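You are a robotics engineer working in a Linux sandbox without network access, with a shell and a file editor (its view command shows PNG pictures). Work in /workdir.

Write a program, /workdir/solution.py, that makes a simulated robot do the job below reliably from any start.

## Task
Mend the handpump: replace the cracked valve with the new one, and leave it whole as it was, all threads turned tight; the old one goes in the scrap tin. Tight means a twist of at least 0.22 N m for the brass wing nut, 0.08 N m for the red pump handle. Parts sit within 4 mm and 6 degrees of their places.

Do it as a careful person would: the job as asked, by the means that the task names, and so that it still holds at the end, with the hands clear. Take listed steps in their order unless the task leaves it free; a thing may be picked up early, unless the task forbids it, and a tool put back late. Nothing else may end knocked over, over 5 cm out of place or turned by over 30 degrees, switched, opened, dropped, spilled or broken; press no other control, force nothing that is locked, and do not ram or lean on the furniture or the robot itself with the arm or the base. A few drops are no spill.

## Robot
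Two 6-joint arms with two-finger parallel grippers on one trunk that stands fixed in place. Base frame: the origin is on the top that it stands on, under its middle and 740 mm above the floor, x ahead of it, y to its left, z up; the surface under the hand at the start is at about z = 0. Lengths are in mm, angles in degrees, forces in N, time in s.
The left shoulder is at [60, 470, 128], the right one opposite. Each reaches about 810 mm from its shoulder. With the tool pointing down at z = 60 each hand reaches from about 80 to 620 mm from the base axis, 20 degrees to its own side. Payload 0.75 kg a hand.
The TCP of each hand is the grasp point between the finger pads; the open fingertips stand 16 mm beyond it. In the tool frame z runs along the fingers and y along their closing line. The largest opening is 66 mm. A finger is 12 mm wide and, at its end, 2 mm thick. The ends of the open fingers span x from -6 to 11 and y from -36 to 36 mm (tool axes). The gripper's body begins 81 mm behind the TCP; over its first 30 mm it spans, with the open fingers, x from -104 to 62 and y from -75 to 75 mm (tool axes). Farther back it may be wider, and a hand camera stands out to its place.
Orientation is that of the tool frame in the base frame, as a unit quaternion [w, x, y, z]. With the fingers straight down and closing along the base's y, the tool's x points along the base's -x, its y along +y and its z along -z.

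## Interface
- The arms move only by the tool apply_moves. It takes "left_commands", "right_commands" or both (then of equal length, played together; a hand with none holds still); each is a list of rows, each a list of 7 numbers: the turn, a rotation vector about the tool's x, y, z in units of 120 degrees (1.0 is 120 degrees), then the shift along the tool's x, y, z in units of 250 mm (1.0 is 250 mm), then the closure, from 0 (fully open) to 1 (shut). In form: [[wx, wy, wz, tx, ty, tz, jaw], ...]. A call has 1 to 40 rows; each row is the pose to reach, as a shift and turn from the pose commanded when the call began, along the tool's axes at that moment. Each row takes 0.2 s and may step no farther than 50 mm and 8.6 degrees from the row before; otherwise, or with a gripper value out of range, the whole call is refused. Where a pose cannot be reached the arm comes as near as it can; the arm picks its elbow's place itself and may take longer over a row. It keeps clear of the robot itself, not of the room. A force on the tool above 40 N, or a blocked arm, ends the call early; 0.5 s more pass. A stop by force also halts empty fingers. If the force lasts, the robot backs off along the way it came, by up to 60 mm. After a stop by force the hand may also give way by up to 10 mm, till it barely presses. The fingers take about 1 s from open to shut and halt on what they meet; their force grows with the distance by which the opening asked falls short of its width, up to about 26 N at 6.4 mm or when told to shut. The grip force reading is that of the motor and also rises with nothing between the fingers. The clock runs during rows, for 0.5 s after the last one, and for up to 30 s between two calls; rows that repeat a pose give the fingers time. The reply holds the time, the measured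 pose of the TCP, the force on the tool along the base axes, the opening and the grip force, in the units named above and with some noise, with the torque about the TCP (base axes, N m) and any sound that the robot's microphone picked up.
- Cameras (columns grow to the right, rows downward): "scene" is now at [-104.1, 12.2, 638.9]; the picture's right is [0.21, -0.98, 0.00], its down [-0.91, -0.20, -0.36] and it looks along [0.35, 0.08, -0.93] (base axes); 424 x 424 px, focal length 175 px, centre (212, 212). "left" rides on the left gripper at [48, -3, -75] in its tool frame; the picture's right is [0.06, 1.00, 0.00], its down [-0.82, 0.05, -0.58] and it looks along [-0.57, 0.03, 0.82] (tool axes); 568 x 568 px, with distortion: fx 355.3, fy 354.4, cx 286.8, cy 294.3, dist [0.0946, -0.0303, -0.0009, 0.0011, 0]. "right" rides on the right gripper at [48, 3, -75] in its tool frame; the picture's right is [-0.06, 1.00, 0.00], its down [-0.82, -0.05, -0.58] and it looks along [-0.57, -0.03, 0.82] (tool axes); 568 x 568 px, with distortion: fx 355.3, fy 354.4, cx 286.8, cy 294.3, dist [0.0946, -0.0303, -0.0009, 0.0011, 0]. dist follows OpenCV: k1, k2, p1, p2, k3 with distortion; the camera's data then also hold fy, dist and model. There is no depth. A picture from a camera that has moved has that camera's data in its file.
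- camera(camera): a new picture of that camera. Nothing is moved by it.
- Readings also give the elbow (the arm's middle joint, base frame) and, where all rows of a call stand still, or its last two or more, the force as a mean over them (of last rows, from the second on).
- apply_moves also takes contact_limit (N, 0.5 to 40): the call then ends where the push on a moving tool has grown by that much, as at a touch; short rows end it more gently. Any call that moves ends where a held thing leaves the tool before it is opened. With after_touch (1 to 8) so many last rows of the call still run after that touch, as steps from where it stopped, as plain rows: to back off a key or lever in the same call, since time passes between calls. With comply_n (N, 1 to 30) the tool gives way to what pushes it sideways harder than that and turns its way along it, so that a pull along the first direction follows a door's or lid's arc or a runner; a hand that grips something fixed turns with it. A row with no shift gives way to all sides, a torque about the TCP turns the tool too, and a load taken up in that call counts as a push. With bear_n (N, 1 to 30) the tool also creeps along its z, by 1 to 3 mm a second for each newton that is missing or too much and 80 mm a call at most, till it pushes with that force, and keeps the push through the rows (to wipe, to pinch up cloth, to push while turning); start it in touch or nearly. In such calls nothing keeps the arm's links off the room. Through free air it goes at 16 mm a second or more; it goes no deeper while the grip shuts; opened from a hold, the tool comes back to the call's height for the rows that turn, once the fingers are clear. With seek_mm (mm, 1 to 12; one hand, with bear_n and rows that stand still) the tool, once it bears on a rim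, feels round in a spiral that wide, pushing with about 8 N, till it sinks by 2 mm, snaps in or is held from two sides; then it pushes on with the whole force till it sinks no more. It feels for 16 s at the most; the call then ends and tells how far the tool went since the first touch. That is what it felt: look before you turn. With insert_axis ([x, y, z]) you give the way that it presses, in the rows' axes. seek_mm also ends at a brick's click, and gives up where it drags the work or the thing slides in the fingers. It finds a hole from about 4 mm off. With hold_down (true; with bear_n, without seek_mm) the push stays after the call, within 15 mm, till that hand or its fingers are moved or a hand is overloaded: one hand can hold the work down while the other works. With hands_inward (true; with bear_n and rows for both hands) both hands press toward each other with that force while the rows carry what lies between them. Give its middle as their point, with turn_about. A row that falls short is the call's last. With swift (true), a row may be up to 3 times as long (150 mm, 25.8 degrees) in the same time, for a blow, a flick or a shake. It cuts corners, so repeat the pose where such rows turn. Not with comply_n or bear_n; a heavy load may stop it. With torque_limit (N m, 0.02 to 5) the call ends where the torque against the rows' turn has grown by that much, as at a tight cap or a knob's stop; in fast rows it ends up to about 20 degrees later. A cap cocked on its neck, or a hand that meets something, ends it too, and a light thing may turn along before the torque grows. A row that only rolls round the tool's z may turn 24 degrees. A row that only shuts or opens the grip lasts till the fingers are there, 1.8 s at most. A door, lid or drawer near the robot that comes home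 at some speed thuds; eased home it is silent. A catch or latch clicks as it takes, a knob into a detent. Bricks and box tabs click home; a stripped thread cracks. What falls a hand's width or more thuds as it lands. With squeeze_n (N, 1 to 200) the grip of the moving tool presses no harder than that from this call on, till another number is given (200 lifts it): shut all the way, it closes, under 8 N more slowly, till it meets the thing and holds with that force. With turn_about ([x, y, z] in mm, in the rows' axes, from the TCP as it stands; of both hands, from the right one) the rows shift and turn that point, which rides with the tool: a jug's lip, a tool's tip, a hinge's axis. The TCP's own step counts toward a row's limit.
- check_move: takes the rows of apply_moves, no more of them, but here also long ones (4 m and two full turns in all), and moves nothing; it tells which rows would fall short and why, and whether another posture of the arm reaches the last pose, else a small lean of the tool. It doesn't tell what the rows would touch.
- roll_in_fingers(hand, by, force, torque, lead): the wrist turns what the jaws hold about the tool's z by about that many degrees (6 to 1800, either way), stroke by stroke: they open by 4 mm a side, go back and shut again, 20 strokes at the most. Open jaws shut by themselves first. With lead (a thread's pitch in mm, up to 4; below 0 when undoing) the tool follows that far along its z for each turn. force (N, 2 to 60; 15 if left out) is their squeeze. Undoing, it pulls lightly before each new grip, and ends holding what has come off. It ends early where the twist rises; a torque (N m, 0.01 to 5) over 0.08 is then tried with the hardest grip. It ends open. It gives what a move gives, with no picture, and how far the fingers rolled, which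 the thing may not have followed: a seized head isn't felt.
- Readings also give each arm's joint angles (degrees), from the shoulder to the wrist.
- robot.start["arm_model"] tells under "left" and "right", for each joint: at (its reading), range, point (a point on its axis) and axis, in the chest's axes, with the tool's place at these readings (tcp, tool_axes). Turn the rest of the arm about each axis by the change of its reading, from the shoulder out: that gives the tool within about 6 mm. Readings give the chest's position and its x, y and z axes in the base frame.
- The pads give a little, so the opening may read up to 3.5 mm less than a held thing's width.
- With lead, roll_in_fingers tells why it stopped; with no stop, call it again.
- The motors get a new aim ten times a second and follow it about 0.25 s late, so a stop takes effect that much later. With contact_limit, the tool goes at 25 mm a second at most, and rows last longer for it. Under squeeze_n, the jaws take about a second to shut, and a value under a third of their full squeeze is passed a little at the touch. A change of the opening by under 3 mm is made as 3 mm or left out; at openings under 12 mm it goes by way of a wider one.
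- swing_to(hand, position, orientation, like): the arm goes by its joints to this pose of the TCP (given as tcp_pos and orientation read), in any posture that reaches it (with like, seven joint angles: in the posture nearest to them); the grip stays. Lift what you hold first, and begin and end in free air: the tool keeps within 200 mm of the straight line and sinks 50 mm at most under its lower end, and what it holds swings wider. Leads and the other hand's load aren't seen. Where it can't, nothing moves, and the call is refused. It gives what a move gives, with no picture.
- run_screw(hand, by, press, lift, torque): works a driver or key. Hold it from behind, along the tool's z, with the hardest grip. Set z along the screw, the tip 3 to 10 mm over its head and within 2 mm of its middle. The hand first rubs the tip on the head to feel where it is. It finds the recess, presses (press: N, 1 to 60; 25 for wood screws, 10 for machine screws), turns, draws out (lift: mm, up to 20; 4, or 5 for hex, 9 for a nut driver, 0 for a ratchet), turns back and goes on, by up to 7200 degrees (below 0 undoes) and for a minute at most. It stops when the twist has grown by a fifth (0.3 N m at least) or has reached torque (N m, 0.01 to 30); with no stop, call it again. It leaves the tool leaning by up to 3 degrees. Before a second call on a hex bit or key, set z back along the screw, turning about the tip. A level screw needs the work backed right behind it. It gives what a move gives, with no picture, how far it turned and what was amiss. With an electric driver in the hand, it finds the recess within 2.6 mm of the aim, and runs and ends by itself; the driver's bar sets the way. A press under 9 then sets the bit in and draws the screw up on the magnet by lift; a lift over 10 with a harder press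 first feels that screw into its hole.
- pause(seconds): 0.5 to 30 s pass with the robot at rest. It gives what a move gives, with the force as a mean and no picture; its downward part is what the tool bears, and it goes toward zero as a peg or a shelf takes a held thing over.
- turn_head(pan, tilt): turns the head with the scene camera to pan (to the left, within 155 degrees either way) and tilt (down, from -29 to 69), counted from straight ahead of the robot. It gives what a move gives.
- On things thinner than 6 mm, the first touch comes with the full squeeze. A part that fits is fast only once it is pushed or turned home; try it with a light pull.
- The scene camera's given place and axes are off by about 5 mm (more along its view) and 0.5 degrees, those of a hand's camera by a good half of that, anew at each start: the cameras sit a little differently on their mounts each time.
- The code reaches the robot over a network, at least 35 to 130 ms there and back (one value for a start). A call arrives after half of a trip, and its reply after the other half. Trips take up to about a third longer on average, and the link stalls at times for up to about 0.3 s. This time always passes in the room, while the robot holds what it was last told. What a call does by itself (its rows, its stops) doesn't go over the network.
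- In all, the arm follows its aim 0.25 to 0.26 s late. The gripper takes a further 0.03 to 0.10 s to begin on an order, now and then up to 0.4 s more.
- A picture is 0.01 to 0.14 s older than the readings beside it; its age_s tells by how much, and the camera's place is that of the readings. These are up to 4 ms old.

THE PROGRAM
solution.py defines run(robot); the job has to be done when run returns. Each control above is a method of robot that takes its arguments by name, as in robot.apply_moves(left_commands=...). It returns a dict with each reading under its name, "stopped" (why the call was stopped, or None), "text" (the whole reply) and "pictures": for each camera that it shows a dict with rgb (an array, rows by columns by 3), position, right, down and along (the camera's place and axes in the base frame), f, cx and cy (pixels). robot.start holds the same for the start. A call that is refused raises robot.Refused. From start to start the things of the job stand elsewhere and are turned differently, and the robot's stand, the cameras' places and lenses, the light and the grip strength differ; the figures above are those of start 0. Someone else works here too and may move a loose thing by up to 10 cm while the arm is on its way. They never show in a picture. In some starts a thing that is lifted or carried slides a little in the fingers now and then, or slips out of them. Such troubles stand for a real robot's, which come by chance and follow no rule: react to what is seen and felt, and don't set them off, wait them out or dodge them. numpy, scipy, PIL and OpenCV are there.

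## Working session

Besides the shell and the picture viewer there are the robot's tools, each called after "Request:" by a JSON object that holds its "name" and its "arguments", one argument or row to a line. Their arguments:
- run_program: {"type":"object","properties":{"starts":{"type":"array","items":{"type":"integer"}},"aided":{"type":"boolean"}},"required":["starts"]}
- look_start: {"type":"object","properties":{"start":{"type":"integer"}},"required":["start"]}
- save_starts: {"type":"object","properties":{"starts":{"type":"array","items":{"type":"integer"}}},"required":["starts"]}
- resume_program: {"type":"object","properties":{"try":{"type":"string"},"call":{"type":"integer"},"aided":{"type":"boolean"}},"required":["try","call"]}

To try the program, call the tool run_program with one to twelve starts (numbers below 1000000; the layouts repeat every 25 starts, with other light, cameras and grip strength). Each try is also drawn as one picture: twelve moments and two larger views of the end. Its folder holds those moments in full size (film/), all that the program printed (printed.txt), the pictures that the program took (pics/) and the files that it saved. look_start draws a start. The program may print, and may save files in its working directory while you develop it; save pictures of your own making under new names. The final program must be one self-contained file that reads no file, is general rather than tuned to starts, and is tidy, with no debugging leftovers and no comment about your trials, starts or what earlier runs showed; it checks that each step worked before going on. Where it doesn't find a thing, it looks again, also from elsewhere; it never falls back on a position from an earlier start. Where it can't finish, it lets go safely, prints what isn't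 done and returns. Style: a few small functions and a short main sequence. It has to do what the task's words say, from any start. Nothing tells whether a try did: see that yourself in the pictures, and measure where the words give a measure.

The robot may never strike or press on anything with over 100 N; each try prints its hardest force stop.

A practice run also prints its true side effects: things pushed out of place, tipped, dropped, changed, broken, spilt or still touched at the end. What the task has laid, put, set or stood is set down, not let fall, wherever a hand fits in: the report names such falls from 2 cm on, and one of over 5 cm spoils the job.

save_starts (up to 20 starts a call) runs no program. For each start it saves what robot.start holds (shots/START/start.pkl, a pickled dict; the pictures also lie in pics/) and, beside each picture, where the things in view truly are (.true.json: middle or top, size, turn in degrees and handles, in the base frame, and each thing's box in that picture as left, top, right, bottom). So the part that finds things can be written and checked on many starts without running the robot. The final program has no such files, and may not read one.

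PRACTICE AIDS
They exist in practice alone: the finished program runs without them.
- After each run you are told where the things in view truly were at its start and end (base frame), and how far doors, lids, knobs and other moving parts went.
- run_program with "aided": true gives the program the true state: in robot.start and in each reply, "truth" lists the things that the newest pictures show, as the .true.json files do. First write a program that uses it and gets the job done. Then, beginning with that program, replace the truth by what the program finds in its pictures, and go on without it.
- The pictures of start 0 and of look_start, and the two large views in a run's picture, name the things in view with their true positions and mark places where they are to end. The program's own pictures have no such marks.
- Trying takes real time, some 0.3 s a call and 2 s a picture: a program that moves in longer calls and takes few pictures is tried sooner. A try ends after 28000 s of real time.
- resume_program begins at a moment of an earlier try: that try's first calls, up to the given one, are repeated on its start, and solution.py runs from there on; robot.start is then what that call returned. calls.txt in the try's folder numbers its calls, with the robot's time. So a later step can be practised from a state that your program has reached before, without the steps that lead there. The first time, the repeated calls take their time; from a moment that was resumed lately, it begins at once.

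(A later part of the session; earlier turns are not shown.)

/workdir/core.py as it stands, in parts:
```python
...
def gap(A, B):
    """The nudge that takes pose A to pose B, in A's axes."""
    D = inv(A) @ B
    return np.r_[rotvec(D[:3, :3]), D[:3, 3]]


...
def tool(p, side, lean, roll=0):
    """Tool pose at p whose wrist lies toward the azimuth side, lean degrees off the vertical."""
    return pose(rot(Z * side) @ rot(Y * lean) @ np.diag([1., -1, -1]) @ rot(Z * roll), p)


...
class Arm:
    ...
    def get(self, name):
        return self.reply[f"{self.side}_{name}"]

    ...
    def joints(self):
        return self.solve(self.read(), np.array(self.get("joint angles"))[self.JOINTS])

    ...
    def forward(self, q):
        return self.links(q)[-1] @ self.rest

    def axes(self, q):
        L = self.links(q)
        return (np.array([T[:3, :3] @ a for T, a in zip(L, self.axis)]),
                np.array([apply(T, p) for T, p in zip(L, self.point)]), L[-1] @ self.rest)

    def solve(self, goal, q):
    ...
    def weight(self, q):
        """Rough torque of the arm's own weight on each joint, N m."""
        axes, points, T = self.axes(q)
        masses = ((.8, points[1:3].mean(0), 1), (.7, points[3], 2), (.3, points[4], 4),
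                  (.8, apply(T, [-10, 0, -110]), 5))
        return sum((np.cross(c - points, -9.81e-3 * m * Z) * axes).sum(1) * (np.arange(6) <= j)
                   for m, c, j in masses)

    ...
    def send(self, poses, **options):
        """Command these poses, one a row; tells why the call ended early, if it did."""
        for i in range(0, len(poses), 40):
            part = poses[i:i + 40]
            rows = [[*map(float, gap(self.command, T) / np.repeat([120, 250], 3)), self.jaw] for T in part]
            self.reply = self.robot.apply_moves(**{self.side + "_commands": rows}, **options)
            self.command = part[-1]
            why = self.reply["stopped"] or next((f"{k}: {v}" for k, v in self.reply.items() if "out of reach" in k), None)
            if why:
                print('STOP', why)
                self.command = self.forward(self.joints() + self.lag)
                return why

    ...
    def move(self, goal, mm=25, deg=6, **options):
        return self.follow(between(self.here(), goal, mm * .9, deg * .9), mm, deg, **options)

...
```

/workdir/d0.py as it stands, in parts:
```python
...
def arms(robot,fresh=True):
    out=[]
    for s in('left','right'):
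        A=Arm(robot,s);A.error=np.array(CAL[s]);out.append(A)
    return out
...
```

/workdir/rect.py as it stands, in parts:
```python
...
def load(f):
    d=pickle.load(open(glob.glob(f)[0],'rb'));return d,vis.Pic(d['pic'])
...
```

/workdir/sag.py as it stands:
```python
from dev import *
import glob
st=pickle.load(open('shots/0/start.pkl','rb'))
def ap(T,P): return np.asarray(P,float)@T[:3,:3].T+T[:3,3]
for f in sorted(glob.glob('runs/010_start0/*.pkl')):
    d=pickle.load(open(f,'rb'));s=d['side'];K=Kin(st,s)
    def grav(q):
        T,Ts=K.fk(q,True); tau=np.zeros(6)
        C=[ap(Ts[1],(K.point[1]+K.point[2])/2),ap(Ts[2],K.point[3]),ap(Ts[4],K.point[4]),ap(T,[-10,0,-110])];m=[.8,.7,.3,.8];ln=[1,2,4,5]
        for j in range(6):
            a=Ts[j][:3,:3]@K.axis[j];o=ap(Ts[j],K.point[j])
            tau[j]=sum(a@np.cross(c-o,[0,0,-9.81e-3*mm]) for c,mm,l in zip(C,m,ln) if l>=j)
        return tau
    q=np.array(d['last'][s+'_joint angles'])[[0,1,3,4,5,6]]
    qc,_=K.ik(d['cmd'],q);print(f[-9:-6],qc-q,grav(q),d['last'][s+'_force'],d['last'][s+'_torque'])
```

```bash
cd /workdir && python3 sag.py | head -40; cat runs/014_start0/printed.txt | head -80; python3 - <<'E'
import pickle
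st=pickle.load(open('shots/0/start.pkl','rb'))
print(st['arm_model']['left'])
E
```

```text
l00 [ 0.35  0.43 -1.21  0.   -0.58  0.2 ] [ 0.    2.2   4.82 -0.18  0.35 -0.  ] [0.0, 1.0, -0.5] [0.01, 0.03, -0.04]
l01 [ 0.31 -0.06 -0.65 -0.05  0.13  0.5 ] [ 0.    3.71  4.83 -0.07  0.22 -0.  ] [-0.3, 1.4, -0.1] [0.05, -0.01, -0.04]
l02 [ 0.42  0.24 -0.96  0.66 -0.13  0.12] [ 0.    3.11  3.7  -0.4  -0.23 -0.  ] [-0.7, 1.5, 0.4] [0.0, -0.03, -0.02]
l03 [ 0.54 -0.36 -0.03  0.63 -0.26  0.45] [ 0.    4.9   4.41 -0.42 -0.05 -0.  ] [0.4, -0.2, 1.1] [0.03, 0.0, -0.08]
l04 [ 0.27 -0.93  0.14  0.39 -0.17  0.3 ] [ 0.    6.45  4.51 -0.3  -0.06 -0.  ] [0.6, -1.6, 1.3] [0.05, -0.01, -0.05]
l05 [ 0.26 -2.03  0.04  0.24  0.08  0.39] [ 0.    8.05  4.27 -0.33 -0.25 -0.  ] [2.7, -2.8, 0.0] [-0.01, 0.02, -0.04]
l06 [ 0.06 -1.71 -0.17  0.52  0.09 -0.32] [ 0.    8.46  3.68 -0.41 -0.42 -0.  ] [2.0, -2.7, -0.1] [0.09, -0.04, -0.05]
l07 [ 0.16 -1.9   0.07  0.36 -0.05  0.33] [ 0.    8.28  4.2  -0.45 -0.32 -0.  ] [2.2, -3.1, 0.0] [-0.02, 0.01, -0.04]
l08 [ 0.14 -1.87 -0.1   0.2  -0.16  0.2 ] [ 0.    8.68  4.42 -0.28 -0.18  0.  ] [1.7, -4.1, 0.3] [0.0, 0.02, -0.03]
l09 [ 0.18 -1.85  0.17 -0.05 -0.25  0.3 ] [ 0.    7.    4.53  0.03 -0.02  0.  ] [0.7, -3.0, 0.7] [-0.04, -0.01, -0.04]
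l10 [ 0.31 -1.63  0.22  0.14  0.05  0.14] [ 0.    6.5   4.37 -0.27 -0.19 -0.  ] [1.0, -3.0, 1.1] [0.03, 0.0, -0.06]
l11 [ 0.4   0.23 -0.58 -0.11 -0.1   0.42] [ 0.    2.88  4.86 -0.23  0.29 -0.  ] [0.7, 0.2, 0.2] [0.0, 0.03, -0.07]
r00 [ 0.08 -0.02 -1.26  0.04 -0.01  0.19] [ 0.    5.36  4.62 -0.31  0.21 -0.  ] [-0.3, -2.9, -1.2] [0.01, -0.03, 0.04]
r01 [ 0.16 -0.51 -0.4   0.31 -0.18  0.06] [ 0.    7.78  4.71 -0.35  0.09 -0.  ] [-0.9, -2.4, -0.2] [0.02, 0.02, 0.05]
r02 [ 0.02 -0.78 -0.51  0.54  0.19  0.35] [ 0.    9.19  4.42 -0.52 -0.12 -0.  ] [0.6, 0.8, -0.3] [-0.01, -0.01, 0.06]
r03 [ 0.31  0.25 -1.28  0.24 -0.31  0.23] [ 0.    6.8   4.51 -0.46  0.01 -0.  ] [-0.3, -2.4, 0.5] [-0.01, -0.02, 0.04]
r04 [ 0.56 -0.49 -0.64  0.23 -0.29  0.45] [ 0.    5.83  3.69 -0.26 -0.16 -0.  ] [-0.7, -1.8, 0.7] [-0.01, -0.03, 0.06]
 t 12.1 p [229.1  -48.92 199.48] side -59.8 lean 41.3 q [ 52   6  97  45  63 -87] F [-1.1, -2.3, -0.1] M [-0.03, 0.0, 0.03] w 66.1 0.0
0 tip 0 t 23.1 p [133.77 139.52 169.43] side 0.7 lean 45.1 q [  57   10  100   36   97 -125] F [0.6, -0.2, 1.3] M [0.03, -0.01, 0.22] w 38.8 25.7
     {'name': 'brass wing nut', 'centre': [130.0, 140.0, 158.0], 'size': [40.0, 18.0, 23.0], 'yaw': -90.0, 'tilt': 0, 'foot_top_z': [147.0, 170.0]}
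   3 t 24.5 p [133.23 139.51 169.39] side 2.9 lean 45.2 q [  56    9  102   37   95 -124] F [3.5, -0.3, 6.0] M [0.06, -0.02, -0.29] w 38.8 26.4
     {'name': 'brass wing nut', 'centre': [130.0, 140.0, 158.0], 'size': [40.0, 18.0, 23.0], 'yaw': -90.0, 'tilt': 0, 'foot_top_z': [147.0, 170.0]}
   6 t 25.8 p [132.99 139.61 169.25] side 5.3 lean 45.4 q [  56    8  103   38   94 -123] F [3.3, -0.9, 6.7] M [-0.08, -0.05, -0.34] w 38.8 26.1
     {'name': 'brass wing nut', 'centre': [130.0, 140.0, 158.0], 'size': [40.0, 18.0, 23.0], 'yaw': -88.0, 'tilt': 0, 'foot_top_z': [147.0, 170.0]}
   9 t 27.0 p [132.87 139.8  169.25] side 8.7 lean 45.2 q [  55    7  105   39   92 -121] F [3.2, -0.4, 5.4] M [-0.1, -0.03, -0.36] w 38.8 26.0
     {'name': 'brass wing nut', 'centre': [130.0, 140.0, 158.0], 'size': [40.0, 18.0, 23.0], 'yaw': -86.0, 'tilt': 0, 'foot_top_z': [147.0, 170.0]}
   15 t 28.4 p [132.72 140.   169.01] side 14.9 lean 45.5 q [  54    5  108   41   88 -118] F [3.6, -1.1, 6.1] M [0.11, 0.0, -0.27] w 38.8 25.6
     {'name': 'brass wing nut', 'centre': [130.0, 140.0, 158.0], 'size': [40.0, 18.0, 23.0], 'yaw': -80.0, 'tilt': 0, 'foot_top_z': [147.0, 170.0]}
   30 t 30.1 p [132.41 140.53 168.83] side 29.8 lean 45.3 q [  53   -2  116   45   78 -110] F [3.5, 0.2, 3.8] M [0.07, -0.04, -0.12] w 38.8 25.9
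     {'name': 'brass wing nut', 'centre': [130.0, 140.0, 159.0], 'size': [40.0, 18.0, 23.0], 'yaw': -65.0, 'tilt': 0, 'foot_top_z': [147.0, 170.0]}
   60 t 32.3 p [131.59 141.32 169.29] side 59.9 lean 45.4 q [ 55 -16 130  51  56 -89] F [0.0, -2.5, 3.1] M [0.04, -0.02, -0.07] w 38.8 25.1
     {'name': 'brass wing nut', 'centre': [130.0, 140.0, 159.0], 'size': [40.0, 18.0, 23.0], 'yaw': -34.0, 'tilt': 0, 'foot_top_z': [147.0, 170.0]}
   90 t 34.6 p [130.07 141.71 169.05] side 90.3 lean 45.2 q [ 70 -26 139  31  28 -40] F [1.1, -6.7, 3.3] M [-0.04, 0.13, -0.03] w 38.8 25.7
     {'name': 'brass wing nut', 'centre': [130.0, 140.0, 159.0], 'size': [40.0, 18.0, 23.0], 'yaw': -4.0, 'tilt': 0, 'foot_top_z': [147.0, 170.0]}
   free {'name': 'brass wing nut', 'centre': [130.0, 140.0, 159.0], 'size': [40.0, 18.0, 23.0], 'yaw': -4.0, 'tilt': 0, 'foot_top_z': [147.0, 170.0]}
1 hub 1 t 46.5 p [135.17 139.4  165.17] side -0.2 lean 45.0 q [  57   11  100   36   97 -126] F [0.8, -1.3, 2.1] M [0.08, -0.08, 0.06] w 16.8 26.1
     {'name': 'brass wing nut', 'centre': [130.0, 140.0, 159.0], 'size': [40.0, 18.0, 23.0], 'yaw': -4.0, 'tilt': 0, 'foot_top_z': [147.0, 170.0]}
   90 t 51.4 p [130.21 143.78 165.42] side 90.0 lean 44.9 q [ 69 -26 140  32  28 -42] F [0.7, -5.9, 2.0] M [-0.01, 0.22, -0.07] w 16.8 26.3
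     {'name': 'brass wing nut', 'centre': [130.0, 140.0, 159.0], 'size': [40.0, 18.0, 23.0], 'yaw': 84.0, 'tilt': 0, 'foot_top_z': [147.0, 171.0]}
   free {'name': 'brass wing nut', 'centre': [130.0, 140.0, 159.0], 'size': [40.0, 18.0, 23.0], 'yaw': 84.0, 'tilt': 0, 'foot_top_z': [148.0, 171.0]}
2 tip 3 t 66.9 p [132.95 139.62 169.61] side -0.2 lean 45.1 q [  57   10  100   36   97 -125] F [0.0, -1.2, 1.3] M [-0.05, -0.07, -0.03] w 38.8 25.4
     {'name': 'brass wing nut', 'centre': [130.0, 140.0, 159.0], 'size': [40.0, 18.0, 23.0], 'yaw': 84.0, 'tilt': 0, 'foot_top_z': [148.0, 171.0]}
   90 t 71.6 p [130.07 141.79 169.98] side 89.5 lean 44.6 q [ 69 -26 138  31  29 -41] F [1.0, -10.7, 0.7] M [-0.06, 0.24, -0.05] w 38.8 25.9
     {'name': 'brass wing nut', 'centre': [130.0, 140.0, 159.0], 'size': [40.0, 18.0, 23.0], 'yaw': 174.0, 'tilt': 0, 'foot_top_z': [148.0, 171.0]}
   free {'name': 'brass wing nut', 'centre': [130.0, 140.0, 159.0], 'size': [40.0, 18.0, 23.0], 'yaw': 174.0, 'tilt': 0, 'foot_top_z': [148.0, 171.0]}
3 hub 4 t 88.5 p [134.27 139.41 166.69] side -0.1 lean 45.1 q [  57   11  100   36   97 -125] F [0.6, -1.7, -0.5] M [0.05, -0.01, -0.01] w 16.8 26.0
     {'name': 'brass wing nut', 'centre': [130.0, 140.0, 159.0], 'size': [40.0, 18.0, 23.0], 'yaw': 174.0, 'tilt': 0, 'foot_top_z': [148.0, 171.0]}
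   90 t 93.1 p [130.1  145.08 167.16] side 89.9 lean 44.9 q [ 69 -27 139  31  28 -41] F [2.0, -5.5, 0.6] M [0.1, 0.16, 0.04] w 16.1 26.1
     {'name': 'brass wing nut', 'centre': [130.0, 140.0, 160.0], 'size': [40.0, 18.0, 23.0], 'yaw': -109.0, 'tilt': 0, 'foot_top_z': [148.0, 171.0]}
   free {'name': 'brass wing nut', 'centre': [130.0, 140.0, 160.0], 'size': [40.0, 18.0, 23.0], 'yaw': -109.0, 'tilt': 0, 'foot_top_z': [148.0, 171.0]}
4 tip 1 t 104.4 p [132.24 138.83 171.04] side 0.2 lean 45.0 q [  57   10  100   36   97 -125] F [-0.8, -1.0, -0.3] M [-0.01, -0.05, 0.06] w 36.8 25.8
     {'name': 'brass wing nut', 'centre': [130.0, 140.0, 160.0], 'size': [40.0, 18.0, 23.0], 'yaw': -111.0, 'tilt': 0, 'foot_top_z': [148.0, 171.0]}
   90 t 109.1 p [129.75 139.92 171.27] side 90.1 lean 45.1 q [ 70 -26 138  30  28 -40] F [3.3, -11.5, -0.7] M [-0.1, 0.13, -0.05] w 15.7 26.0
     {'name': 'brass wing nut', 'centre': [130.0, 140.0, 160.0], 'size': [40.0, 18.0, 23.0], 'yaw': -68.0, 'tilt': 0, 'foot_top_z': [148.0, 171.0]}
   free {'name': 'brass wing nut', 'centre': [130.0, 140.0, 160.0], 'size': [40.0, 18.0, 23.0], 'yaw': -68.0, 'tilt': 0, 'foot_top_z': [148.0, 171.0]}
5 hub 1 t 122.7 p [136.58 139.5  166.4 ] side 0.4 lean 44.7 q [  57   10  100   36   97 -125] F [1.9, -2.3, 1.8] M [0.09, -0.02, -0.04] w 15.7 26.2
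     {'name': 'brass wing nut', 'centre': [130.0, 140.0, 160.0], 'size': [40.0, 18.0, 23.0], 'yaw': -24.0, 'tilt': 0, 'foot_top_z': [148.0, 171.0]}
   90 t 127.3 p [130.   145.18 166.85] side 90.1 lean 45.0 q [ 69 -27 140  31  28 -42] F [0.4, -3.8, 1.6] M [-0.06, 0.23, -0.09] w 15.7 25.6
     {'name': 'brass wing nut', 'centre': [130.0, 140.0, 160.0], 'size': [40.0, 18.0, 23.0], 'yaw': 66.0, 'tilt': 0, 'foot_top_z': [149.0, 172.0]}
   free {'name': 'brass wing nut', 'centre': [130.0, 140.0, 160.0], 'size': [40.0, 18.0, 23.0], 'yaw': 66.0, 'tilt': 0, 'foot_top_z': [149.0, 172.0]}
6 tip 1 t 138.4 p [133.75 139.53 172.04] side 0.1 lean 45.0 q [  57   10  100   36   97 -125] F [1.9, -0.2, 3.7] M [0.04, -0.05, 0.03] w 15.7 25.5
     {'name': 'brass wing nut', 'centre': [130.0, 140.0, 160.0], 'size': [40.0, 18.0, 23.0], 'yaw': 24.0, 'tilt': 0, 'foot_top_z': [148.0, 171.0]}
   90 t 143.0 p [130.04 142.42 172.18] side 90.3 lean 44.9 q [ 70 -27 138  30  29 -40] F [1.7, -3.0, 4.5] M [0.02, 0.12, -0.02] w 15.7 25.5
     {'name': 'brass wing nut', 'centre': [130.0, 140.0, 160.0], 'size': [40.0, 18.0, 23.0], 'yaw': 113.0, 'tilt': 0, 'foot_top_z': [149.0, 172.0]}
   free {'name': 'brass wing nut', 'centre': [130.0, 140.0, 160.0], 'size': [40.0, 18.0, 23.0], 'yaw': 113.0, 'tilt': 0, 'foot_top_z': [149.0, 172.0]}
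7 hub 4 t 159.8 p [136.07 139.31 167.2 ] side 0.2 lean 44.8 q [  57   10  100   36   97 -125] F [0.2, -3.4, -0.2] M [0.12, 0.02, 0.01] w 15.7 26.3
     {'name': 'brass wing nut', 'centre': [130.0, 140.0, 160.0], 'size': [40.0, 18.0, 23.0], 'yaw': 156.0, 'tilt': 0, 'foot_top_z': [149.0, 172.0]}
   90 t 164.4 p [130.   144.87 167.88] side 89.5 lean 44.7 q [ 69 -26 139  32  29 -42] F [0.7, -4.3, 0.8] M [0.06, 0.21, -0.03] w 15.7 26.6
     {'name': 'brass wing nut', 'centre': [130.0, 140.0, 161.0], 'size': [40.0, 18.0, 23.0], 'yaw': -114.0, 'tilt': 0, 'foot_top_z': [149.0, 172.0]}
   free {'name': 'brass wing nut', 'centre': [130.0, 140.0, 161.0], 'size': [40.0, 18.0, 23.0], 'yaw': -114.0, 'tilt': 0, 'foot_top_z': [149.0, 172.0]}
{'at': [35.19, -15.11, 0.0, 81.23, 0.06, 114.83, 35.08], 'range': [[-175.0, 175.0], [-104.0, 70.0], [0.0, 0.0], [2.0, 178.0], [-175.0, 175.0], [-105.0, 126.0], [-175.0, 175.0]], 'point': [[60.0, 470.0, -48.0], [60.0, 470.0, 0.0], [60.0, 470.0, 0.0], [43.1, 481.9, 305.2], [192.5, 376.6, 386.2], [267.3, 323.9, 426.6], [265.8, 324.8, 321.9]], 'axis': [[0.0, 0.0, -1.0], [0.5762, 0.8173, 0.0], [0.0, 0.0, 0.0], [0.5762, 0.8173, 0.0], [-0.7473, 0.5269, -0.4049], [0.5766, 0.817, -0.0009], [0.0141, -0.0088, 0.9999]], 'slides': [False, False, False, False, False, False, False], 'tcp': [264.5, 325.6, 226.9], 'tool_axes': [[-0.9999, 0.0014, 0.0133], [0.0015, 1.0, 0.0088], [-0.0133, 0.0088, -0.9999]]}
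```

```bash
cd /workdir && cat > solution.py <<'E'
import sys,time
sys.path.insert(0,'/workdir')
from d0 import *
def run(robot):
    t0=time.time();print('begin',t0)
    L,R=arms(robot);log=[]
    rng=np.random.default_rng(0)
    def both(qs,n=2):
        kw={}
        for A,q in zip((L,R),qs):
            T=A.forward(q);kw[A.side+'_commands']=[[*map(float,gap(A.command,T)/np.repeat([120,250],3)),0.]]*n;A.command=T
        L.reply=R.reply=robot.apply_moves(**kw)
        log.append([(q,A.joints(),A.get('force'),A.get('torque'),n) for A,q in zip((L,R),qs)])
    for PL,PR in ((tool([190,140,240],20,35),tool([200,-130,170],-20,35)),(tool([130,170,250],80,40),tool([250,-130,60],-60,20))):
        L.move(PL,40,8);R.reply=L.reply;R.move(PR,40,8);L.reply=R.reply
        q0=[A.solve(A.command,A.joints()) for A in (L,R)]
        for k in range(24):
            qs=[q+rng.uniform(-1.3,1.3,6) for q in q0]
            both(qs,2 if k%3 else 1)
            if k%6==0: both(qs,1)
        print(L.reply['t'],time.time()-t0)
    pickle.dump(log,open('log.pk','wb'))
    print('end',time.time())
E
```

```text
(no output)
```

Request:
{"name": "run_program", "arguments": {
  "starts": [0,1,2,4],
  "aided": true
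}}

```text
start 0: the program ran to its end; ended at 70 s after 60 calls; force stops 0; side effects: none; picture: runs/016_start0/film.png
truly, at the start (base frame, mm): new valve middle [65.0, 251.0, 11.0], turned -73.0 degrees; pump barrel middle [105.0, 80.0, 85.0], turned -90.0 degrees; pump head plate middle [130.0, 80.0, 141.0], turned -90.0 degrees; brass wing nut middle [130.0, 140.0, 158.0], turned -90.0 degrees; brass wing nut middle [130.0, 20.0, 158.0], turned -90.0 degrees; red pump handle middle [130.0, 80.0, 215.0], turned -90.0 degrees; cis scrap top [20.0, -144.0, 4.0], turned -77.0 degrees; leaflet middle [411.0, 381.0, 133.0], turned -81.0 degrees; press ring middle [280.0, -160.0, 18.0], turned -98.0 degrees
truly, at the end (base frame, mm): new valve middle [65.0, 251.0, 11.0], turned -73.0 degrees; pump barrel middle [105.0, 80.0, 85.0], turned -90.0 degrees; pump head plate middle [130.0, 80.0, 141.0], turned -90.0 degrees; brass wing nut middle [130.0, 140.0, 158.0], turned -90.0 degrees; brass wing nut middle [130.0, 20.0, 158.0], turned -90.0 degrees; red pump handle middle [130.0, 80.0, 215.0], turned -90.0 degrees; cis scrap top [20.0, -144.0, 4.0], turned -77.0 degrees; press ring middle [280.0, -160.0, 18.0], turned -98.0 degrees; scrap tin middle [20.0, -144.0, 15.0], turned -77.0 degrees; leaflet middle [411.0, 381.0, 133.0], turned -81.0 degrees
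begin 1798314567.5849776
37.8 41.168599367141724
69.7 76.29644131660461
end 1798314643.8821805

start 1: the program ran to its end; ended at 70 s after 60 calls; force stops 0; side effects: none; picture: runs/016_start1/film.png
truly, at the start (base frame, mm): new valve middle [237.0, 150.0, 11.0], turned 8.0 degrees; pump barrel middle [105.0, 80.0, 85.0], turned -90.0 degrees; pump head plate middle [130.0, 80.0, 141.0], turned -90.0 degrees; brass wing nut middle [130.0, 140.0, 158.0], turned -90.0 degrees; brass wing nut middle [130.0, 20.0, 158.0], turned -90.0 degrees; red pump handle middle [130.0, 80.0, 215.0], turned -90.0 degrees; cis scrap top [93.0, -214.0, 4.0], turned -55.0 degrees; leaflet middle [427.0, 285.0, 133.0], turned -93.0 degrees; press ring middle [280.0, -160.0, 18.0], turned -98.0 degrees
truly, at the end (base frame, mm): new valve middle [237.0, 150.0, 11.0], turned 8.0 degrees; pump barrel middle [105.0, 80.0, 85.0], turned -90.0 degrees; pump head plate middle [130.0, 80.0, 141.0], turned -90.0 degrees; brass wing nut middle [130.0, 140.0, 158.0], turned -90.0 degrees; brass wing nut middle [130.0, 20.0, 158.0], turned -90.0 degrees; red pump handle middle [130.0, 80.0, 215.0], turned -90.0 degrees; cis scrap top [93.0, -214.0, 4.0], turned -55.0 degrees; press ring middle [280.0, -160.0, 18.0], turned -98.0 degrees; scrap tin middle [93.0, -214.0, 15.0], turned -55.0 degrees; leaflet middle [427.0, 285.0, 133.0], turned -93.0 degrees
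begin 1798314566.9163356
37.7 40.38944339752197
69.6 74.22412514686584
end 1798314641.141174

start 2: the program ran to its end; ended at 64 s after 60 calls; force stops 0; side effects: none; picture: runs/016_start2/film.png
truly, at the start (base frame, mm): new valve middle [0.0, 225.0, 11.0], turned -49.0 degrees; pump barrel middle [105.0, 80.0, 85.0], turned -90.0 degrees; pump head plate middle [130.0, 80.0, 141.0], turned -90.0 degrees; red pump handle middle [130.0, 80.0, 215.0], turned -90.0 degrees; cis scrap top [96.0, -277.0, 4.0], turned -72.0 degrees; leaflet middle [341.0, 326.0, 133.0], turned -103.0 degrees; scrap tin middle [96.0, -277.0, 15.0], turned -72.0 degrees; press ring middle [280.0, -160.0, 18.0], turned -98.0 degrees
truly, at the end (base frame, mm): new valve middle [0.0, 225.0, 11.0], turned -49.0 degrees; pump barrel middle [105.0, 80.0, 85.0], turned -90.0 degrees; pump head plate middle [130.0, 80.0, 141.0], turned -90.0 degrees; red pump handle middle [130.0, 80.0, 215.0], turned -90.0 degrees; cis scrap top [96.0, -277.0, 4.0], turned -72.0 degrees; press ring middle [280.0, -160.0, 18.0], turned -98.0 degrees; scrap tin middle [96.0, -277.0, 15.0], turned -72.0 degrees; leaflet middle [341.0, 326.0, 133.0], turned -103.0 degrees
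begin 1798314567.0210183
35.1 42.45934867858887
64.1 73.85247659683228
end 1798314640.8742862

start 4: the program ran to its end; ended at 67 s after 60 calls; force stops 0; side effects: none; picture: runs/016_start4/film.png
truly, at the start (base frame, mm): new valve middle [234.0, 86.0, 11.0], turned -13.0 degrees; pump barrel middle [105.0, 80.0, 85.0], turned -90.0 degrees; pump head plate middle [130.0, 80.0, 141.0], turned -90.0 degrees; brass wing nut middle [130.0, 140.0, 158.0], turned -90.0 degrees; brass wing nut middle [130.0, 20.0, 158.0], turned -90.0 degrees; red pump handle middle [130.0, 80.0, 215.0], turned -90.0 degrees; cis scrap top [32.0, -209.0, 4.0], turned -79.0 degrees; leaflet middle [424.0, 366.0, 133.0], turned -84.0 degrees; press ring middle [280.0, -160.0, 18.0], turned -98.0 degrees
truly, at the end (base frame, mm): new valve middle [234.0, 86.0, 11.0], turned -13.0 degrees; pump barrel middle [105.0, 80.0, 85.0], turned -90.0 degrees; pump head plate middle [130.0, 80.0, 141.0], turned -90.0 degrees; brass wing nut middle [130.0, 140.0, 158.0], turned -90.0 degrees; brass wing nut middle [130.0, 20.0, 158.0], turned -90.0 degrees; red pump handle middle [130.0, 80.0, 215.0], turned -90.0 degrees; cis scrap top [32.0, -209.0, 4.0], turned -79.0 degrees; press ring middle [280.0, -160.0, 18.0], turned -98.0 degrees; scrap tin middle [32.0, -209.0, 15.0], turned -79.0 degrees; leaflet middle [424.0, 366.0, 133.0], turned -84.0 degrees
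begin 1798314568.2804055
36.7 39.65980577468872
67.3 73.55477786064148
end 1798314641.8358722
```

```bash
cd /workdir; tail -n 5 runs/01[6-9]*/printed.txt
```

```text
==> runs/016_start0/printed.txt <==
begin 1798314567.5849776
37.8 41.168599367141724
69.7 76.29644131660461
end 1798314643.8821805

==> runs/016_start1/printed.txt <==
begin 1798314566.9163356
37.7 40.38944339752197
69.6 74.22412514686584
end 1798314641.141174

==> runs/016_start2/printed.txt <==
begin 1798314567.0210183
35.1 42.45934867858887
64.1 73.85247659683228
end 1798314640.8742862

==> runs/016_start4/printed.txt <==
begin 1798314568.2804055
36.7 39.65980577468872
67.3 73.55477786064148
end 1798314641.8358722
```

```bash
cd /workdir
cat > sysid.py <<'E'
from d0 import *
class Rb: pass
for s in (0,1,2,4):
    rb=Rb();rb.start=pickle.load(open(f'shots/{s}/start.pkl','rb'))
    log=pickle.load(open(f'runs/016_start{s}/log.pk','rb'))
    for a,side in enumerate(('left','right')):
        A=Arm(rb,side)
        for part in (0,1):
            D=[l[a] for l in log[part*28:(part+1)*28]]
            qc=np.array([d[0] for d in D]);q=np.array([d[1] for d in D])
            tau=[]
            for d in D:
                ax,pt,T=A.axes(d[1]);tau.append((np.cross(ax,(T[:3,3]-pt)/1e3)@np.array(d[2]))+ax@np.array(d[3]))
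            tau=np.array(tau);e=qc-q
            dq=np.diff(qc,axis=0);big=np.abs(dq)>1.0
            up=np.array([e[1:,j][big[:,j]&(dq[:,j]>0)].mean() for j in range(6)]);dn=np.array([e[1:,j][big[:,j]&(dq[:,j]<0)].mean() for j in range(6)])
            sd=np.array([np.r_[e[1:,j][big[:,j]&(dq[:,j]>0)]-up[j],e[1:,j][big[:,j]&(dq[:,j]<0)]-dn[j]].std() for j in range(6)])
            K=np.array([np.polyfit(e[:,j],tau[:,j],1)[0] for j in range(6)])
            print(s,side,part,'sag',(up+dn)/2,'band',(up-dn)/2,'sd',sd,'K',K,'w',A.weight(q.mean(0))[1:5])
            if s==0 and a==0 and part==0: keep=(qc,q,tau,[d[4] for d in D])
qc,q,tau,n=keep
for i in range(1,28): print(n[i],qc[i]-qc[i-1],q[i]-q[i-1],qc[i]-q[i],tau[i])
E
python3 sysid.py
```

```text
0 left 0 sag [-0.1  -0.38  0.06  0.5   0.11 -0.31] band [0.29 0.51 0.46 0.26 0.14 0.43] sd [0.08 0.11 0.24 0.09 0.12 0.11] K [-0.53 -0.44 -0.96 -0.19 -0.35 -0.08] w [ 6.13  4.43 -0.43 -0.16]
0 left 1 sag [-0.31 -0.08 -0.23  0.67  0.11 -0.09] band [0.3  0.28 0.49 0.12 0.1  0.49] sd [0.08 0.13 0.15 0.15 0.14 0.2 ] K [-0.06 -0.09 -1.09 -0.13 -0.13 -0.06] w [ 2.79  5.   -0.3   0.35]
0 right 0 sag [-0.07 -0.54 -0.31  0.94  0.2  -0.42] band [0.27 0.56 0.4  0.11 0.25 0.36] sd [0.1  0.05 0.13 0.12 0.12 0.12] K [-0.19 -0.3  -1.   -0.04 -0.27 -0.06] w [ 6.5   4.28 -0.44 -0.18]
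0 right 1 sag [ 0.12 -0.64 -0.21  1.12  0.05 -0.41] band [0.28 0.57 0.3  0.21 0.18 0.07] sd [0.06 0.18 0.2  0.18 0.17 0.21] K [-0.2  -0.47 -0.85 -0.04  0.03 -0.05] w [ 6.31  3.95 -0.25  0.05]
1 left 0 sag [-0.02 -0.37  0.03  0.5   0.05 -0.11] band [0.26 0.55 0.49 0.19 0.06 0.28] sd [0.08 0.02 0.13 0.1  0.12 0.2 ] K [-0.64 -0.38 -1.07  0.12  0.11 -0.09] w [ 6.12  4.43 -0.43 -0.16]
1 left 1 sag [-0.08 -0.06 -0.27  0.64  0.12 -0.  ] band [0.23 0.26 0.45 0.09 0.15 0.14] sd [0.1  0.05 0.09 0.23 0.14 0.13] K [-0.08 -0.43 -1.07 -0.12 -0.33 -0.03] w [ 2.77  5.   -0.3   0.35]
1 right 0 sag [-0.11 -0.62 -0.12  0.88  0.07 -0.24] band [0.38 0.57 0.51 0.27 0.12 0.33] sd [0.13 0.09 0.17 0.12 0.12 0.14] K [-0.23 -0.19 -1.07 -0.18 -0.17 -0.05] w [ 6.51  4.29 -0.44 -0.18]
1 right 1 sag [ 0.12 -0.53 -0.12  0.99 -0.1  -0.19] band [0.31 0.59 0.49 0.27 0.19 0.26] sd [0.07 0.04 0.12 0.2  0.1  0.18] K [-0.19 -0.4  -1.21 -0.18 -0.2  -0.03] w [ 6.31  3.95 -0.25  0.05]
2 left 0 sag [-0.03 -0.36  0.18  0.53 -0.18 -0.21] band [0.25 0.55 0.41 0.17 0.1  0.26] sd [0.15 0.04 0.15 0.11 0.1  0.13] K [-0.11 -0.34 -1.11 -0.08  0.42 -0.04] w [ 6.12  4.43 -0.43 -0.16]
2 left 1 sag [-0.36 -0.24 -0.29  0.66  0.02 -0.05] band [0.26 0.37 0.51 0.24 0.19 0.43] sd [0.16 0.08 0.1  0.2  0.18 0.18] K [-0.22 -0.19 -1.14 -0.19 -0.17 -0.03] w [ 2.79  5.   -0.3   0.35]
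2 right 0 sag [-0.15 -0.62 -0.2   1.05  0.22 -0.36] band [0.37 0.61 0.5  0.26 0.14 0.27] sd [0.08 0.06 0.18 0.07 0.11 0.14] K [-0.12 -0.15 -1.19 -0.21 -0.09 -0.07] w [ 6.5   4.29 -0.44 -0.18]
2 right 1 sag [ 0.08 -0.63 -0.19  1.06  0.06 -0.35] band [0.3  0.58 0.4  0.15 0.18 0.16] sd [0.15 0.08 0.21 0.24 0.27 0.27] K [-0.28 -0.39 -1.13 -0.2   0.19 -0.04] w [ 6.32  3.95 -0.25  0.05]
4 left 0 sag [-0.1  -0.31 -0.12  0.46  0.07 -0.06] band [0.35 0.39 0.44 0.25 0.11 0.3 ] sd [0.11 0.15 0.3  0.12 0.17 0.22] K [-0.08 -0.35 -0.78 -0.15  0.46 -0.04] w [ 6.11  4.43 -0.43 -0.16]
4 left 1 sag [-0.36  0.16 -0.41  0.69  0.14 -0.3 ] band [0.27 0.26 0.45 0.22 0.03 0.25] sd [0.18 0.17 0.14 0.14 0.28 0.28] K [-0.49 -0.3  -0.95 -0.4  -0.2  -0.03] w [ 2.76  5.   -0.3   0.35]
4 right 0 sag [ 0.13 -0.67  0.1   0.82 -0.18 -0.15] band [0.26 0.51 0.5  0.2  0.2  0.27] sd [0.13 0.13 0.33 0.06 0.3  0.13] K [ 0.11 -0.31 -0.74 -0.46 -0.34 -0.07] w [ 6.52  4.29 -0.44 -0.18]
4 right 1 sag [-0.04 -0.44  0.01  1.04 -0.19 -0.72] band [0.28 0.54 0.35 0.24 0.1  0.45] sd [0.13 0.19 0.13 0.08 0.11 0.15] K [-0.35 -0.32 -1.13 -0.1  -0.81 -0.05] w [ 6.31  3.96 -0.25  0.05]
1 [0. 0. 0. 0. 0. 0.] [ 0.01  0.01 -0.04  0.    0.01  0.02] [ 0.27 -0.76 -0.21  0.18 -0.22  0.18] [-0.21  0.52  0.45 -0.24 -0.03 -0.02]
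2 [ 0.57 -0.61  1.79  0.41  0.13 -0.97] [ 0.64 -0.29  0.89 -0.08 -0.21 -0.32] [ 0.2  -1.08  0.69  0.68  0.12 -0.47] [-0.53  0.32 -0.57 -0.1  -0.6   0.04]
2 [-0.63  0.91  0.7   2.09 -0.46  0.28] [-0.12 -0.    0.8   2.16 -0.26  0.03] [-0.31 -0.17  0.59  0.61 -0.09 -0.21] [ 0.2  -0.11 -0.39  0.16 -0.18 -0.01]
1 [-0.34  1.32 -0.16 -1.62 -0.3  -0.85] [-0.31  1.04  0.08 -1.25 -0.28 -0.56] [-0.33  0.1   0.34  0.24 -0.11 -0.51] [ 0.02 -0.55 -0.31  0.15  0.18  0.04]
2 [-1.04 -0.15 -0.38 -0.31  0.79 -0.68] [-1.05 -0.03  0.03 -0.54  0.64 -0.88] [-0.33 -0.01 -0.07  0.47  0.04 -0.31] [ 0.04  0.21  0.09  0.   -0.04  0.03]
2 [ 0.83 -1.65 -1.81  0.89 -1.5   1.59] [ 0.22 -0.8  -1.19  0.64 -1.39  1.2 ] [ 0.29 -0.86 -0.68  0.71 -0.07  0.08] [ 0.04  0.34  0.35 -0.14  0.07 -0.02]
1 [ 0.09  1.97  1.06 -0.4   0.84  0.84] [ 0.11  0.75  0.19 -0.26  0.3   0.56] [0.27 0.35 0.19 0.57 0.46 0.36] [-0.38 -0.47 -0.42 -0.02  0.01 -0.06]
1 [0. 0. 0. 0. 0. 0.] [ 0.01 -0.03  0.07  0.   -0.07  0.09] [0.26 0.38 0.11 0.57 0.54 0.27] [ 0.05 -0.59 -0.48  0.23  0.02 -0.01]
2 [-0.07 -0.57  0.55  1.32 -1.31 -0.69] [ 0.02  0.07  0.36  1.27 -0.77 -0.11] [ 0.17 -0.25  0.3   0.62  0.   -0.31] [-0.19 -0.12 -0.36  0.02 -0.15  0.05]
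2 [-0.69  0.62  0.46 -0.29  0.95 -1.29] [-0.15  0.18  0.28  0.08  0.81 -0.99] [-0.37  0.19  0.49  0.25  0.14 -0.61] [ 0.28 -0.5  -0.37  0.34  0.03  0.05]
1 [-0.28 -0.63 -0.72 -2.06  0.62 -0.56] [-0.26  0.01 -0.02 -2.    0.94 -0.61] [-0.39 -0.45 -0.21  0.18 -0.18 -0.56] [0.59 0.05 0.52 0.14 0.24 0.02]
2 [ 0.79 -0.78  0.91  1.39 -1.2   0.59] [ 0.13 -0.19  0.15  0.8  -1.2   0.08] [ 0.27 -1.04  0.56  0.77 -0.18 -0.05] [-0.32 -0.26 -0.83  0.1  -0.37 -0.  ]
2 [ 1.21  0.34 -1.76 -0.39  1.45  1.  ] [ 1.31 -0.08 -0.82 -0.18  1.11  0.9 ] [ 0.16 -0.62 -0.39  0.56  0.17  0.05] [-0.27  0.15  0.   -0.1  -0.14 -0.01]
1 [-1.05  0.91 -0.64  1.07 -1.05  0.53] [-0.36  0.36 -0.75  0.74 -0.75  0.57] [-0.52 -0.07 -0.27  0.89 -0.13  0.02] [-0.01 -0.28  0.43 -0.17  0.51 -0.03]
1 [0. 0. 0. 0. 0. 0.] [ 0.01 -0.   -0.04  0.1  -0.16 -0.02] [-0.53 -0.07 -0.23  0.78  0.04  0.03] [-0.04  0.22  0.86 -0.31  0.45 -0.01]
2 [ 1.4  -2.04  2.14 -1.98 -0.09 -1.04] [ 0.73 -1.18  1.38 -1.5  -0.27 -0.15] [ 0.13 -0.93  0.52  0.3   0.22 -0.86] [-0.71  0.08 -0.85 -0.04 -0.59  0.03]
2 [-0.16  1.   -1.35  2.43 -0.17 -0.64] [ 0.06  0.22 -0.7   1.93  0.25 -1.05] [-0.09 -0.15 -0.13  0.8  -0.2  -0.46] [ 0.23 -0.02  0.62 -0.14  0.41  0.05]
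1 [-0.05 -0.69 -0.53 -0.84  1.04 -0.04] [-0.01  0.01 -0.13 -0.3   0.51 -0.07] [-0.13 -0.84 -0.52  0.25  0.32 -0.43] [-0.14  0.14  0.07 -0.05 -0.11 -0.02]
2 [-0.88 -0.41  2.19 -0.26 -1.84  1.57] [-0.49 -0.46  1.35 -0.52 -1.58  0.92] [-0.52 -0.79  0.31  0.52  0.06  0.22] [-0.08  0.29 -0.72  0.25 -0.64 -0.03]
2 [ 0.14  1.33 -0.05 -1.3   1.28 -0.07] [-0.04  0.44  0.03 -1.02  1.26  0.03] [-0.35  0.11  0.23  0.24  0.08  0.11] [ 0.23 -0.05 -0.09  0.21 -0.   -0.02]
1 [ 0.77 -0.34 -0.13  1.8   1.08 -1.6 ] [ 0.38 -0.06  0.04  1.13  0.74 -0.65] [ 0.04 -0.17  0.06  0.91  0.42 -0.84] [-0.13 -0.21 -0.3   0.04 -0.11  0.02]
1 [0. 0. 0. 0. 0. 0.] [ 0.01  0.03 -0.02  0.09  0.06 -0.09] [ 0.03 -0.2   0.08  0.82  0.36 -0.75] [-0.04  0.18  0.15 -0.11 -0.07  0.06]
2 [-0.52 -0.4  -0.52 -0.79 -1.06  1.72] [-0.07  0.01 -0.06 -0.17 -0.67  0.71] [-0.42 -0.61 -0.38  0.2  -0.03  0.26] [ 0.2   0.12  0.22  0.02  0.1  -0.06]
2 [-1.28  1.68  0.23  0.05  0.8  -0.49] [-1.41  1.09 -0.15 -0.04  1.03  0.01] [-0.28 -0.03  0.01  0.29 -0.26 -0.24] [ 0.39 -0.07  0.38  0.06  0.24 -0.  ]
1 [ 2.11 -0.47 -0.82 -0.15  0.17 -1.34] [ 1.53 -0.16 -0.43 -0.22 -0.03 -0.9 ] [ 0.29 -0.34 -0.38  0.35 -0.07 -0.67] [ 0.09 -0.    0.54 -0.07  0.34  0.04]
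2 [-1.64 -0.95  0.15 -0.81 -1.22 -0.22] [-0.94 -0.44 -0.12 -0.83 -1.48 -0.35] [-0.41 -0.84 -0.12  0.37  0.19 -0.55] [ 0.31  0.08 -0.07  0.24 -0.13  0.01]
2 [1.25 0.02 1.14 2.24 0.25 1.96] [0.68 0.03 0.16 1.87 0.52 1.43] [ 0.16 -0.85  0.86  0.74 -0.08 -0.01] [-0.34 -0.11 -0.64 -0.03 -0.39 -0.03]
```

```bash
cd /workdir && cat sheet.py kin.py rect.py calib0.py && python3 - <<'E'
import pickle,cv2,numpy as np
ims=[]
for s in range(25):
    st=pickle.load(open(f'shots/{s}/start.pkl','rb'))
    im=cv2.resize(st['pictures']['scene']['rgb'][:,:,::-1],(380,380),interpolation=cv2.INTER_AREA).copy()
    cv2.putText(im,str(s),(5,20),0,.7,(0,0,255),2);ims.append(im)
cv2.imwrite('v/a.png',np.vstack([np.hstack(ims[i*5:i*5+5]) for i in range(5)]))
E
```

```text
import sys,pickle,cv2,numpy as np,glob,os
def sheet(files,out,cols=3,scale=1.0,flip=True,crop=None):
    ims=[]
    for f in files:
        im=pickle.load(open(f,'rb'))['pic']['rgb'][:,:,::-1] if f.endswith('pkl') else cv2.imread(f)
        if crop: im=im[crop[1]:crop[3],crop[0]:crop[2]]
        if flip: im=im[::-1,::-1]
        im=cv2.resize(np.ascontiguousarray(im),None,fx=scale,fy=scale,interpolation=cv2.INTER_AREA if scale<1 else cv2.INTER_CUBIC)
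        cv2.putText(im,os.path.basename(f)[:-4],(5,18),0,0.55,(0,255,255),2);ims.append(im)
    h=max(i.shape[0] for i in ims);w=max(i.shape[1] for i in ims)
    ims=[cv2.copyMakeBorder(i,0,h-i.shape[0],0,w-i.shape[1],0) for i in ims]
    while len(ims)%cols: ims.append(ims[0]*0)
    cv2.imwrite(out,np.vstack([np.hstack(ims[i:i+cols]) for i in range(0,len(ims),cols)]))
if __name__=='__main__':
    import argparse
    a=argparse.ArgumentParser();a.add_argument('f',nargs='+');a.add_argument('-c',type=int,default=3);a.add_argument('-s',type=float,default=1);a.add_argument('-n',action='store_true');a.add_argument('-o',default='v/s.png');a.add_argument('-r',type=int,nargs=4)
    a=a.parse_args();sheet(a.f,a.o,a.c,a.s,not a.n,a.r)
import numpy as np, pickle
from scipy.spatial.transform import Rotation as Rot
def pose(R,p):
    T=np.eye(4);T[:3,:3]=R;T[:3,3]=p;return T
class Kin:
    def __init__(s,start,side):
        m=start['arm_model'][side]; k=[0,1,3,4,5,6]
        s.at=np.array(m['at'])[k]; s.range=np.array(m['range'])[k]
        c=np.array([0,0,128.])
        s.point=np.array(m['point'])[k]+c; s.axis=np.array(m['axis'])[k]
        s.axis/=np.linalg.norm(s.axis,axis=1)[:,None]
        s.T0=pose(Rot.from_matrix(np.array(m['tool_axes']).T).as_matrix(),np.array(m['tcp'])+c)
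    def fk(s,q,all=False):
        T=np.eye(4);Ts=[]
        for i in range(6):
            R=Rot.from_rotvec(s.axis[i]*np.radians(q[i]-s.at[i])).as_matrix()
            T=T@pose(R,s.point[i]-R@s.point[i]);Ts.append(T)
        return (T@s.T0,Ts) if all else T@s.T0
    def ik(s,T,q0=None):
        from scipy.optimize import least_squares
        def f(q):
            A=s.fk(q); return np.r_[A[:3,3]-T[:3,3],200*Rot.from_matrix(A[:3,:3]@T[:3,:3].T).as_rotvec()]
        r=least_squares(f,s.at if q0 is None else q0,bounds=(s.range[:,0],s.range[:,1]))
        return r.x,np.linalg.norm(r.fun)
DOWN=np.diag([-1.,1,-1])
def down(yaw=0,pitch=0):
    """yaw: heading of the camera's look; pitch>0 leans the fingers toward that heading"""
    return Rot.from_euler('z',yaw,degrees=True).as_matrix()@Rot.from_euler('y',-pitch,degrees=True).as_matrix()@DOWN
from core import *
import vis,pickle,glob
def load(f):
    d=pickle.load(open(glob.glob(f)[0],'rb'));return d,vis.Pic(d['pic'])
def toolT(l,s):
    w,x,y,z=l[s+'_orientation']; from scipy.spatial.transform import Rotation as Rot; return pose(Rot.from_quat([x,y,z,w]).as_matrix(),l[s+'_tcp_pos'])
def camT(d,p): return d['here']@inv(toolT(d['last'],d['side']))@p.T@nudge(d['error'][12:])
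def rect(p,C,F,o,u,v,ur,vr,k=6,grid=10,gain=1):
    a=np.arange(ur[0],ur[1],1/k);b=np.arange(vr[0],vr[1],1/k);A,B=np.meshgrid(a,b)
    P=np.array(o)+A[...,None]*np.array(u)+B[...,None]*np.array(v)
    uv=p.px(apply(inv(C)@F,P)).astype(np.float32)
    im=cv2.remap(p.rgb[:,:,::-1].copy(),uv,None,cv2.INTER_CUBIC);im=(255*(im/255.)**(1/gain)).astype(np.uint8)
    ov=im.copy()
    for g in range(-300,300,grid):
        x=int((g-ur[0])*k);y=int((g-vr[0])*k);c=(0,0,255) if g==0 else (255,255,0)
        cv2.line(ov,(x,0),(x,9999),c);cv2.line(ov,(0,y),(9999,y),c)
    im=cv2.addWeighted(im,.7,ov,.3,0)
    for g in range(-300,300,grid*2):
        cv2.putText(im,str(g),(int((g-ur[0])*k),12),0,.4,(0,255,255));cv2.putText(im,str(g),(0,int((g-vr[0])*k)),0,.4,(0,255,255))
    return im
if __name__=='__main__':
    ims=[]
    for l,r,o,u in (('004l','005r',[0,-12,0],X),('002l','003r',[0,0,0],Y)):
        dl,_=load(f'runs/012_start0/{l}*');d,p=load(f'runs/012_start0/{r}*');C=camT(d,p);F=dl['here']
        if l=='004l': o=[0,12*np.sign(apply(inv(F),C[:3,3])[1]),0]
        ims.append(rect(p,C,F,o,u,Z,(-115,70) if l=='004l' else (-80,80),(-140,25),4,gain=1.8))
    fs,Ts=pickle.load(open('v/poses010.pkl','rb'));d,p=load(fs[10])
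    w=rect(p,Ts[10],np.eye(4),[130,140,147],Y,-Z,(-24,24),(-28,8),12,grid=2)
    top=np.hstack(ims);w=cv2.copyMakeBorder(w,0,0,0,top.shape[1]-w.shape[1],0)
    cv2.imwrite('v/s.png',np.vstack([top,w]))
from geo import *
from kin import *
import pickle,glob
from scipy.optimize import least_squares
np.set_printoptions(precision=2,suppress=True,linewidth=160)
fs,out=pickle.load(open('v/poses010.pkl','rb'));st=pickle.load(open('shots/0/start.pkl','rb'))
def toolT(l,s):
    w,x,y,z=l[s+'_orientation']; return pose(Rot.from_quat([x,y,z,w]).as_matrix(),l[s+'_tcp_pos'])
for s in ('left','right'):
    K=Kin(st,s);data=[]
    for f,T in zip(fs,out):
        d=pickle.load(open(f,'rb'))
        if d['side']!=s or 'l01' in f or 'r04' in f: continue
        q=np.array(d['last'][s+'_joint angles'])[[0,1,3,4,5,6]];tool=toolT(d['last'],s);p=Pic(d['pic'])
        data.append((q,tool,p.T,T))
        print('fk-read',log6(inv(tool)@K.fk(q)),'M',log6(inv(tool)@p.T))
    def grav(q):
        T,Ts=K.fk(q,True); tau=np.zeros(6)
        C=[ap(Ts[1],(K.point[1]+K.point[2])/2),ap(Ts[2],K.point[3]),ap(Ts[4],K.point[4]),ap(T,[-10,0,-110])];m=[.8,.7,.3,.8];ln=[1,2,4,5]
        for j in range(6):
            a=Ts[j][:3,:3]@K.axis[j];o=ap(Ts[j],K.point[j])
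            tau[j]=sum(a@np.cross(c-o,[0,0,-9.81e-3*mm]) for c,mm,l in zip(C,m,ln) if l>=j)
        return tau
    def res(x,prior=1):
        r=[]
        for q,tool,C,T in data:
            true=K.fk(q+x[:6]+x[12:18]*grav(q))@inv(K.fk(q))@C@exp6(x[6:12])
            e=log6(inv(true@pose(np.eye(3),[0,0,150]))@T@pose(np.eye(3),[0,0,150])); r+=[*e[:3]*5,*e[3:]*3]
        return np.r_[r,prior*x/np.array([2]*6+[.4]*3+[3]*3+[1]*6)]
    r=least_squares(res,np.zeros(18));print(s,r.x.reshape(3,6));print((r.fun[:-18].reshape(-1,6))/[5,5,5,3,3,3])
for s in range(8):
    st=pickle.load(open(f'shots/{s}/start.pkl','rb'))
    print(s,log6(inv(toolT(st,'left'))@Pic(st['pictures']['left']).T),log6(inv(toolT(st,'right'))@Pic(st['pictures']['right']).T))
ims=[pickle.load(open(f'shots/{s}/start.pkl','rb'))['pictures']['left']['rgb'][170:330,100:480] for s in range(12)]
cv2.imwrite('v/s.png',np.vstack([np.hstack(ims[i:i+3]) for i in range(0,12,3)])[:,:,::-1])
```

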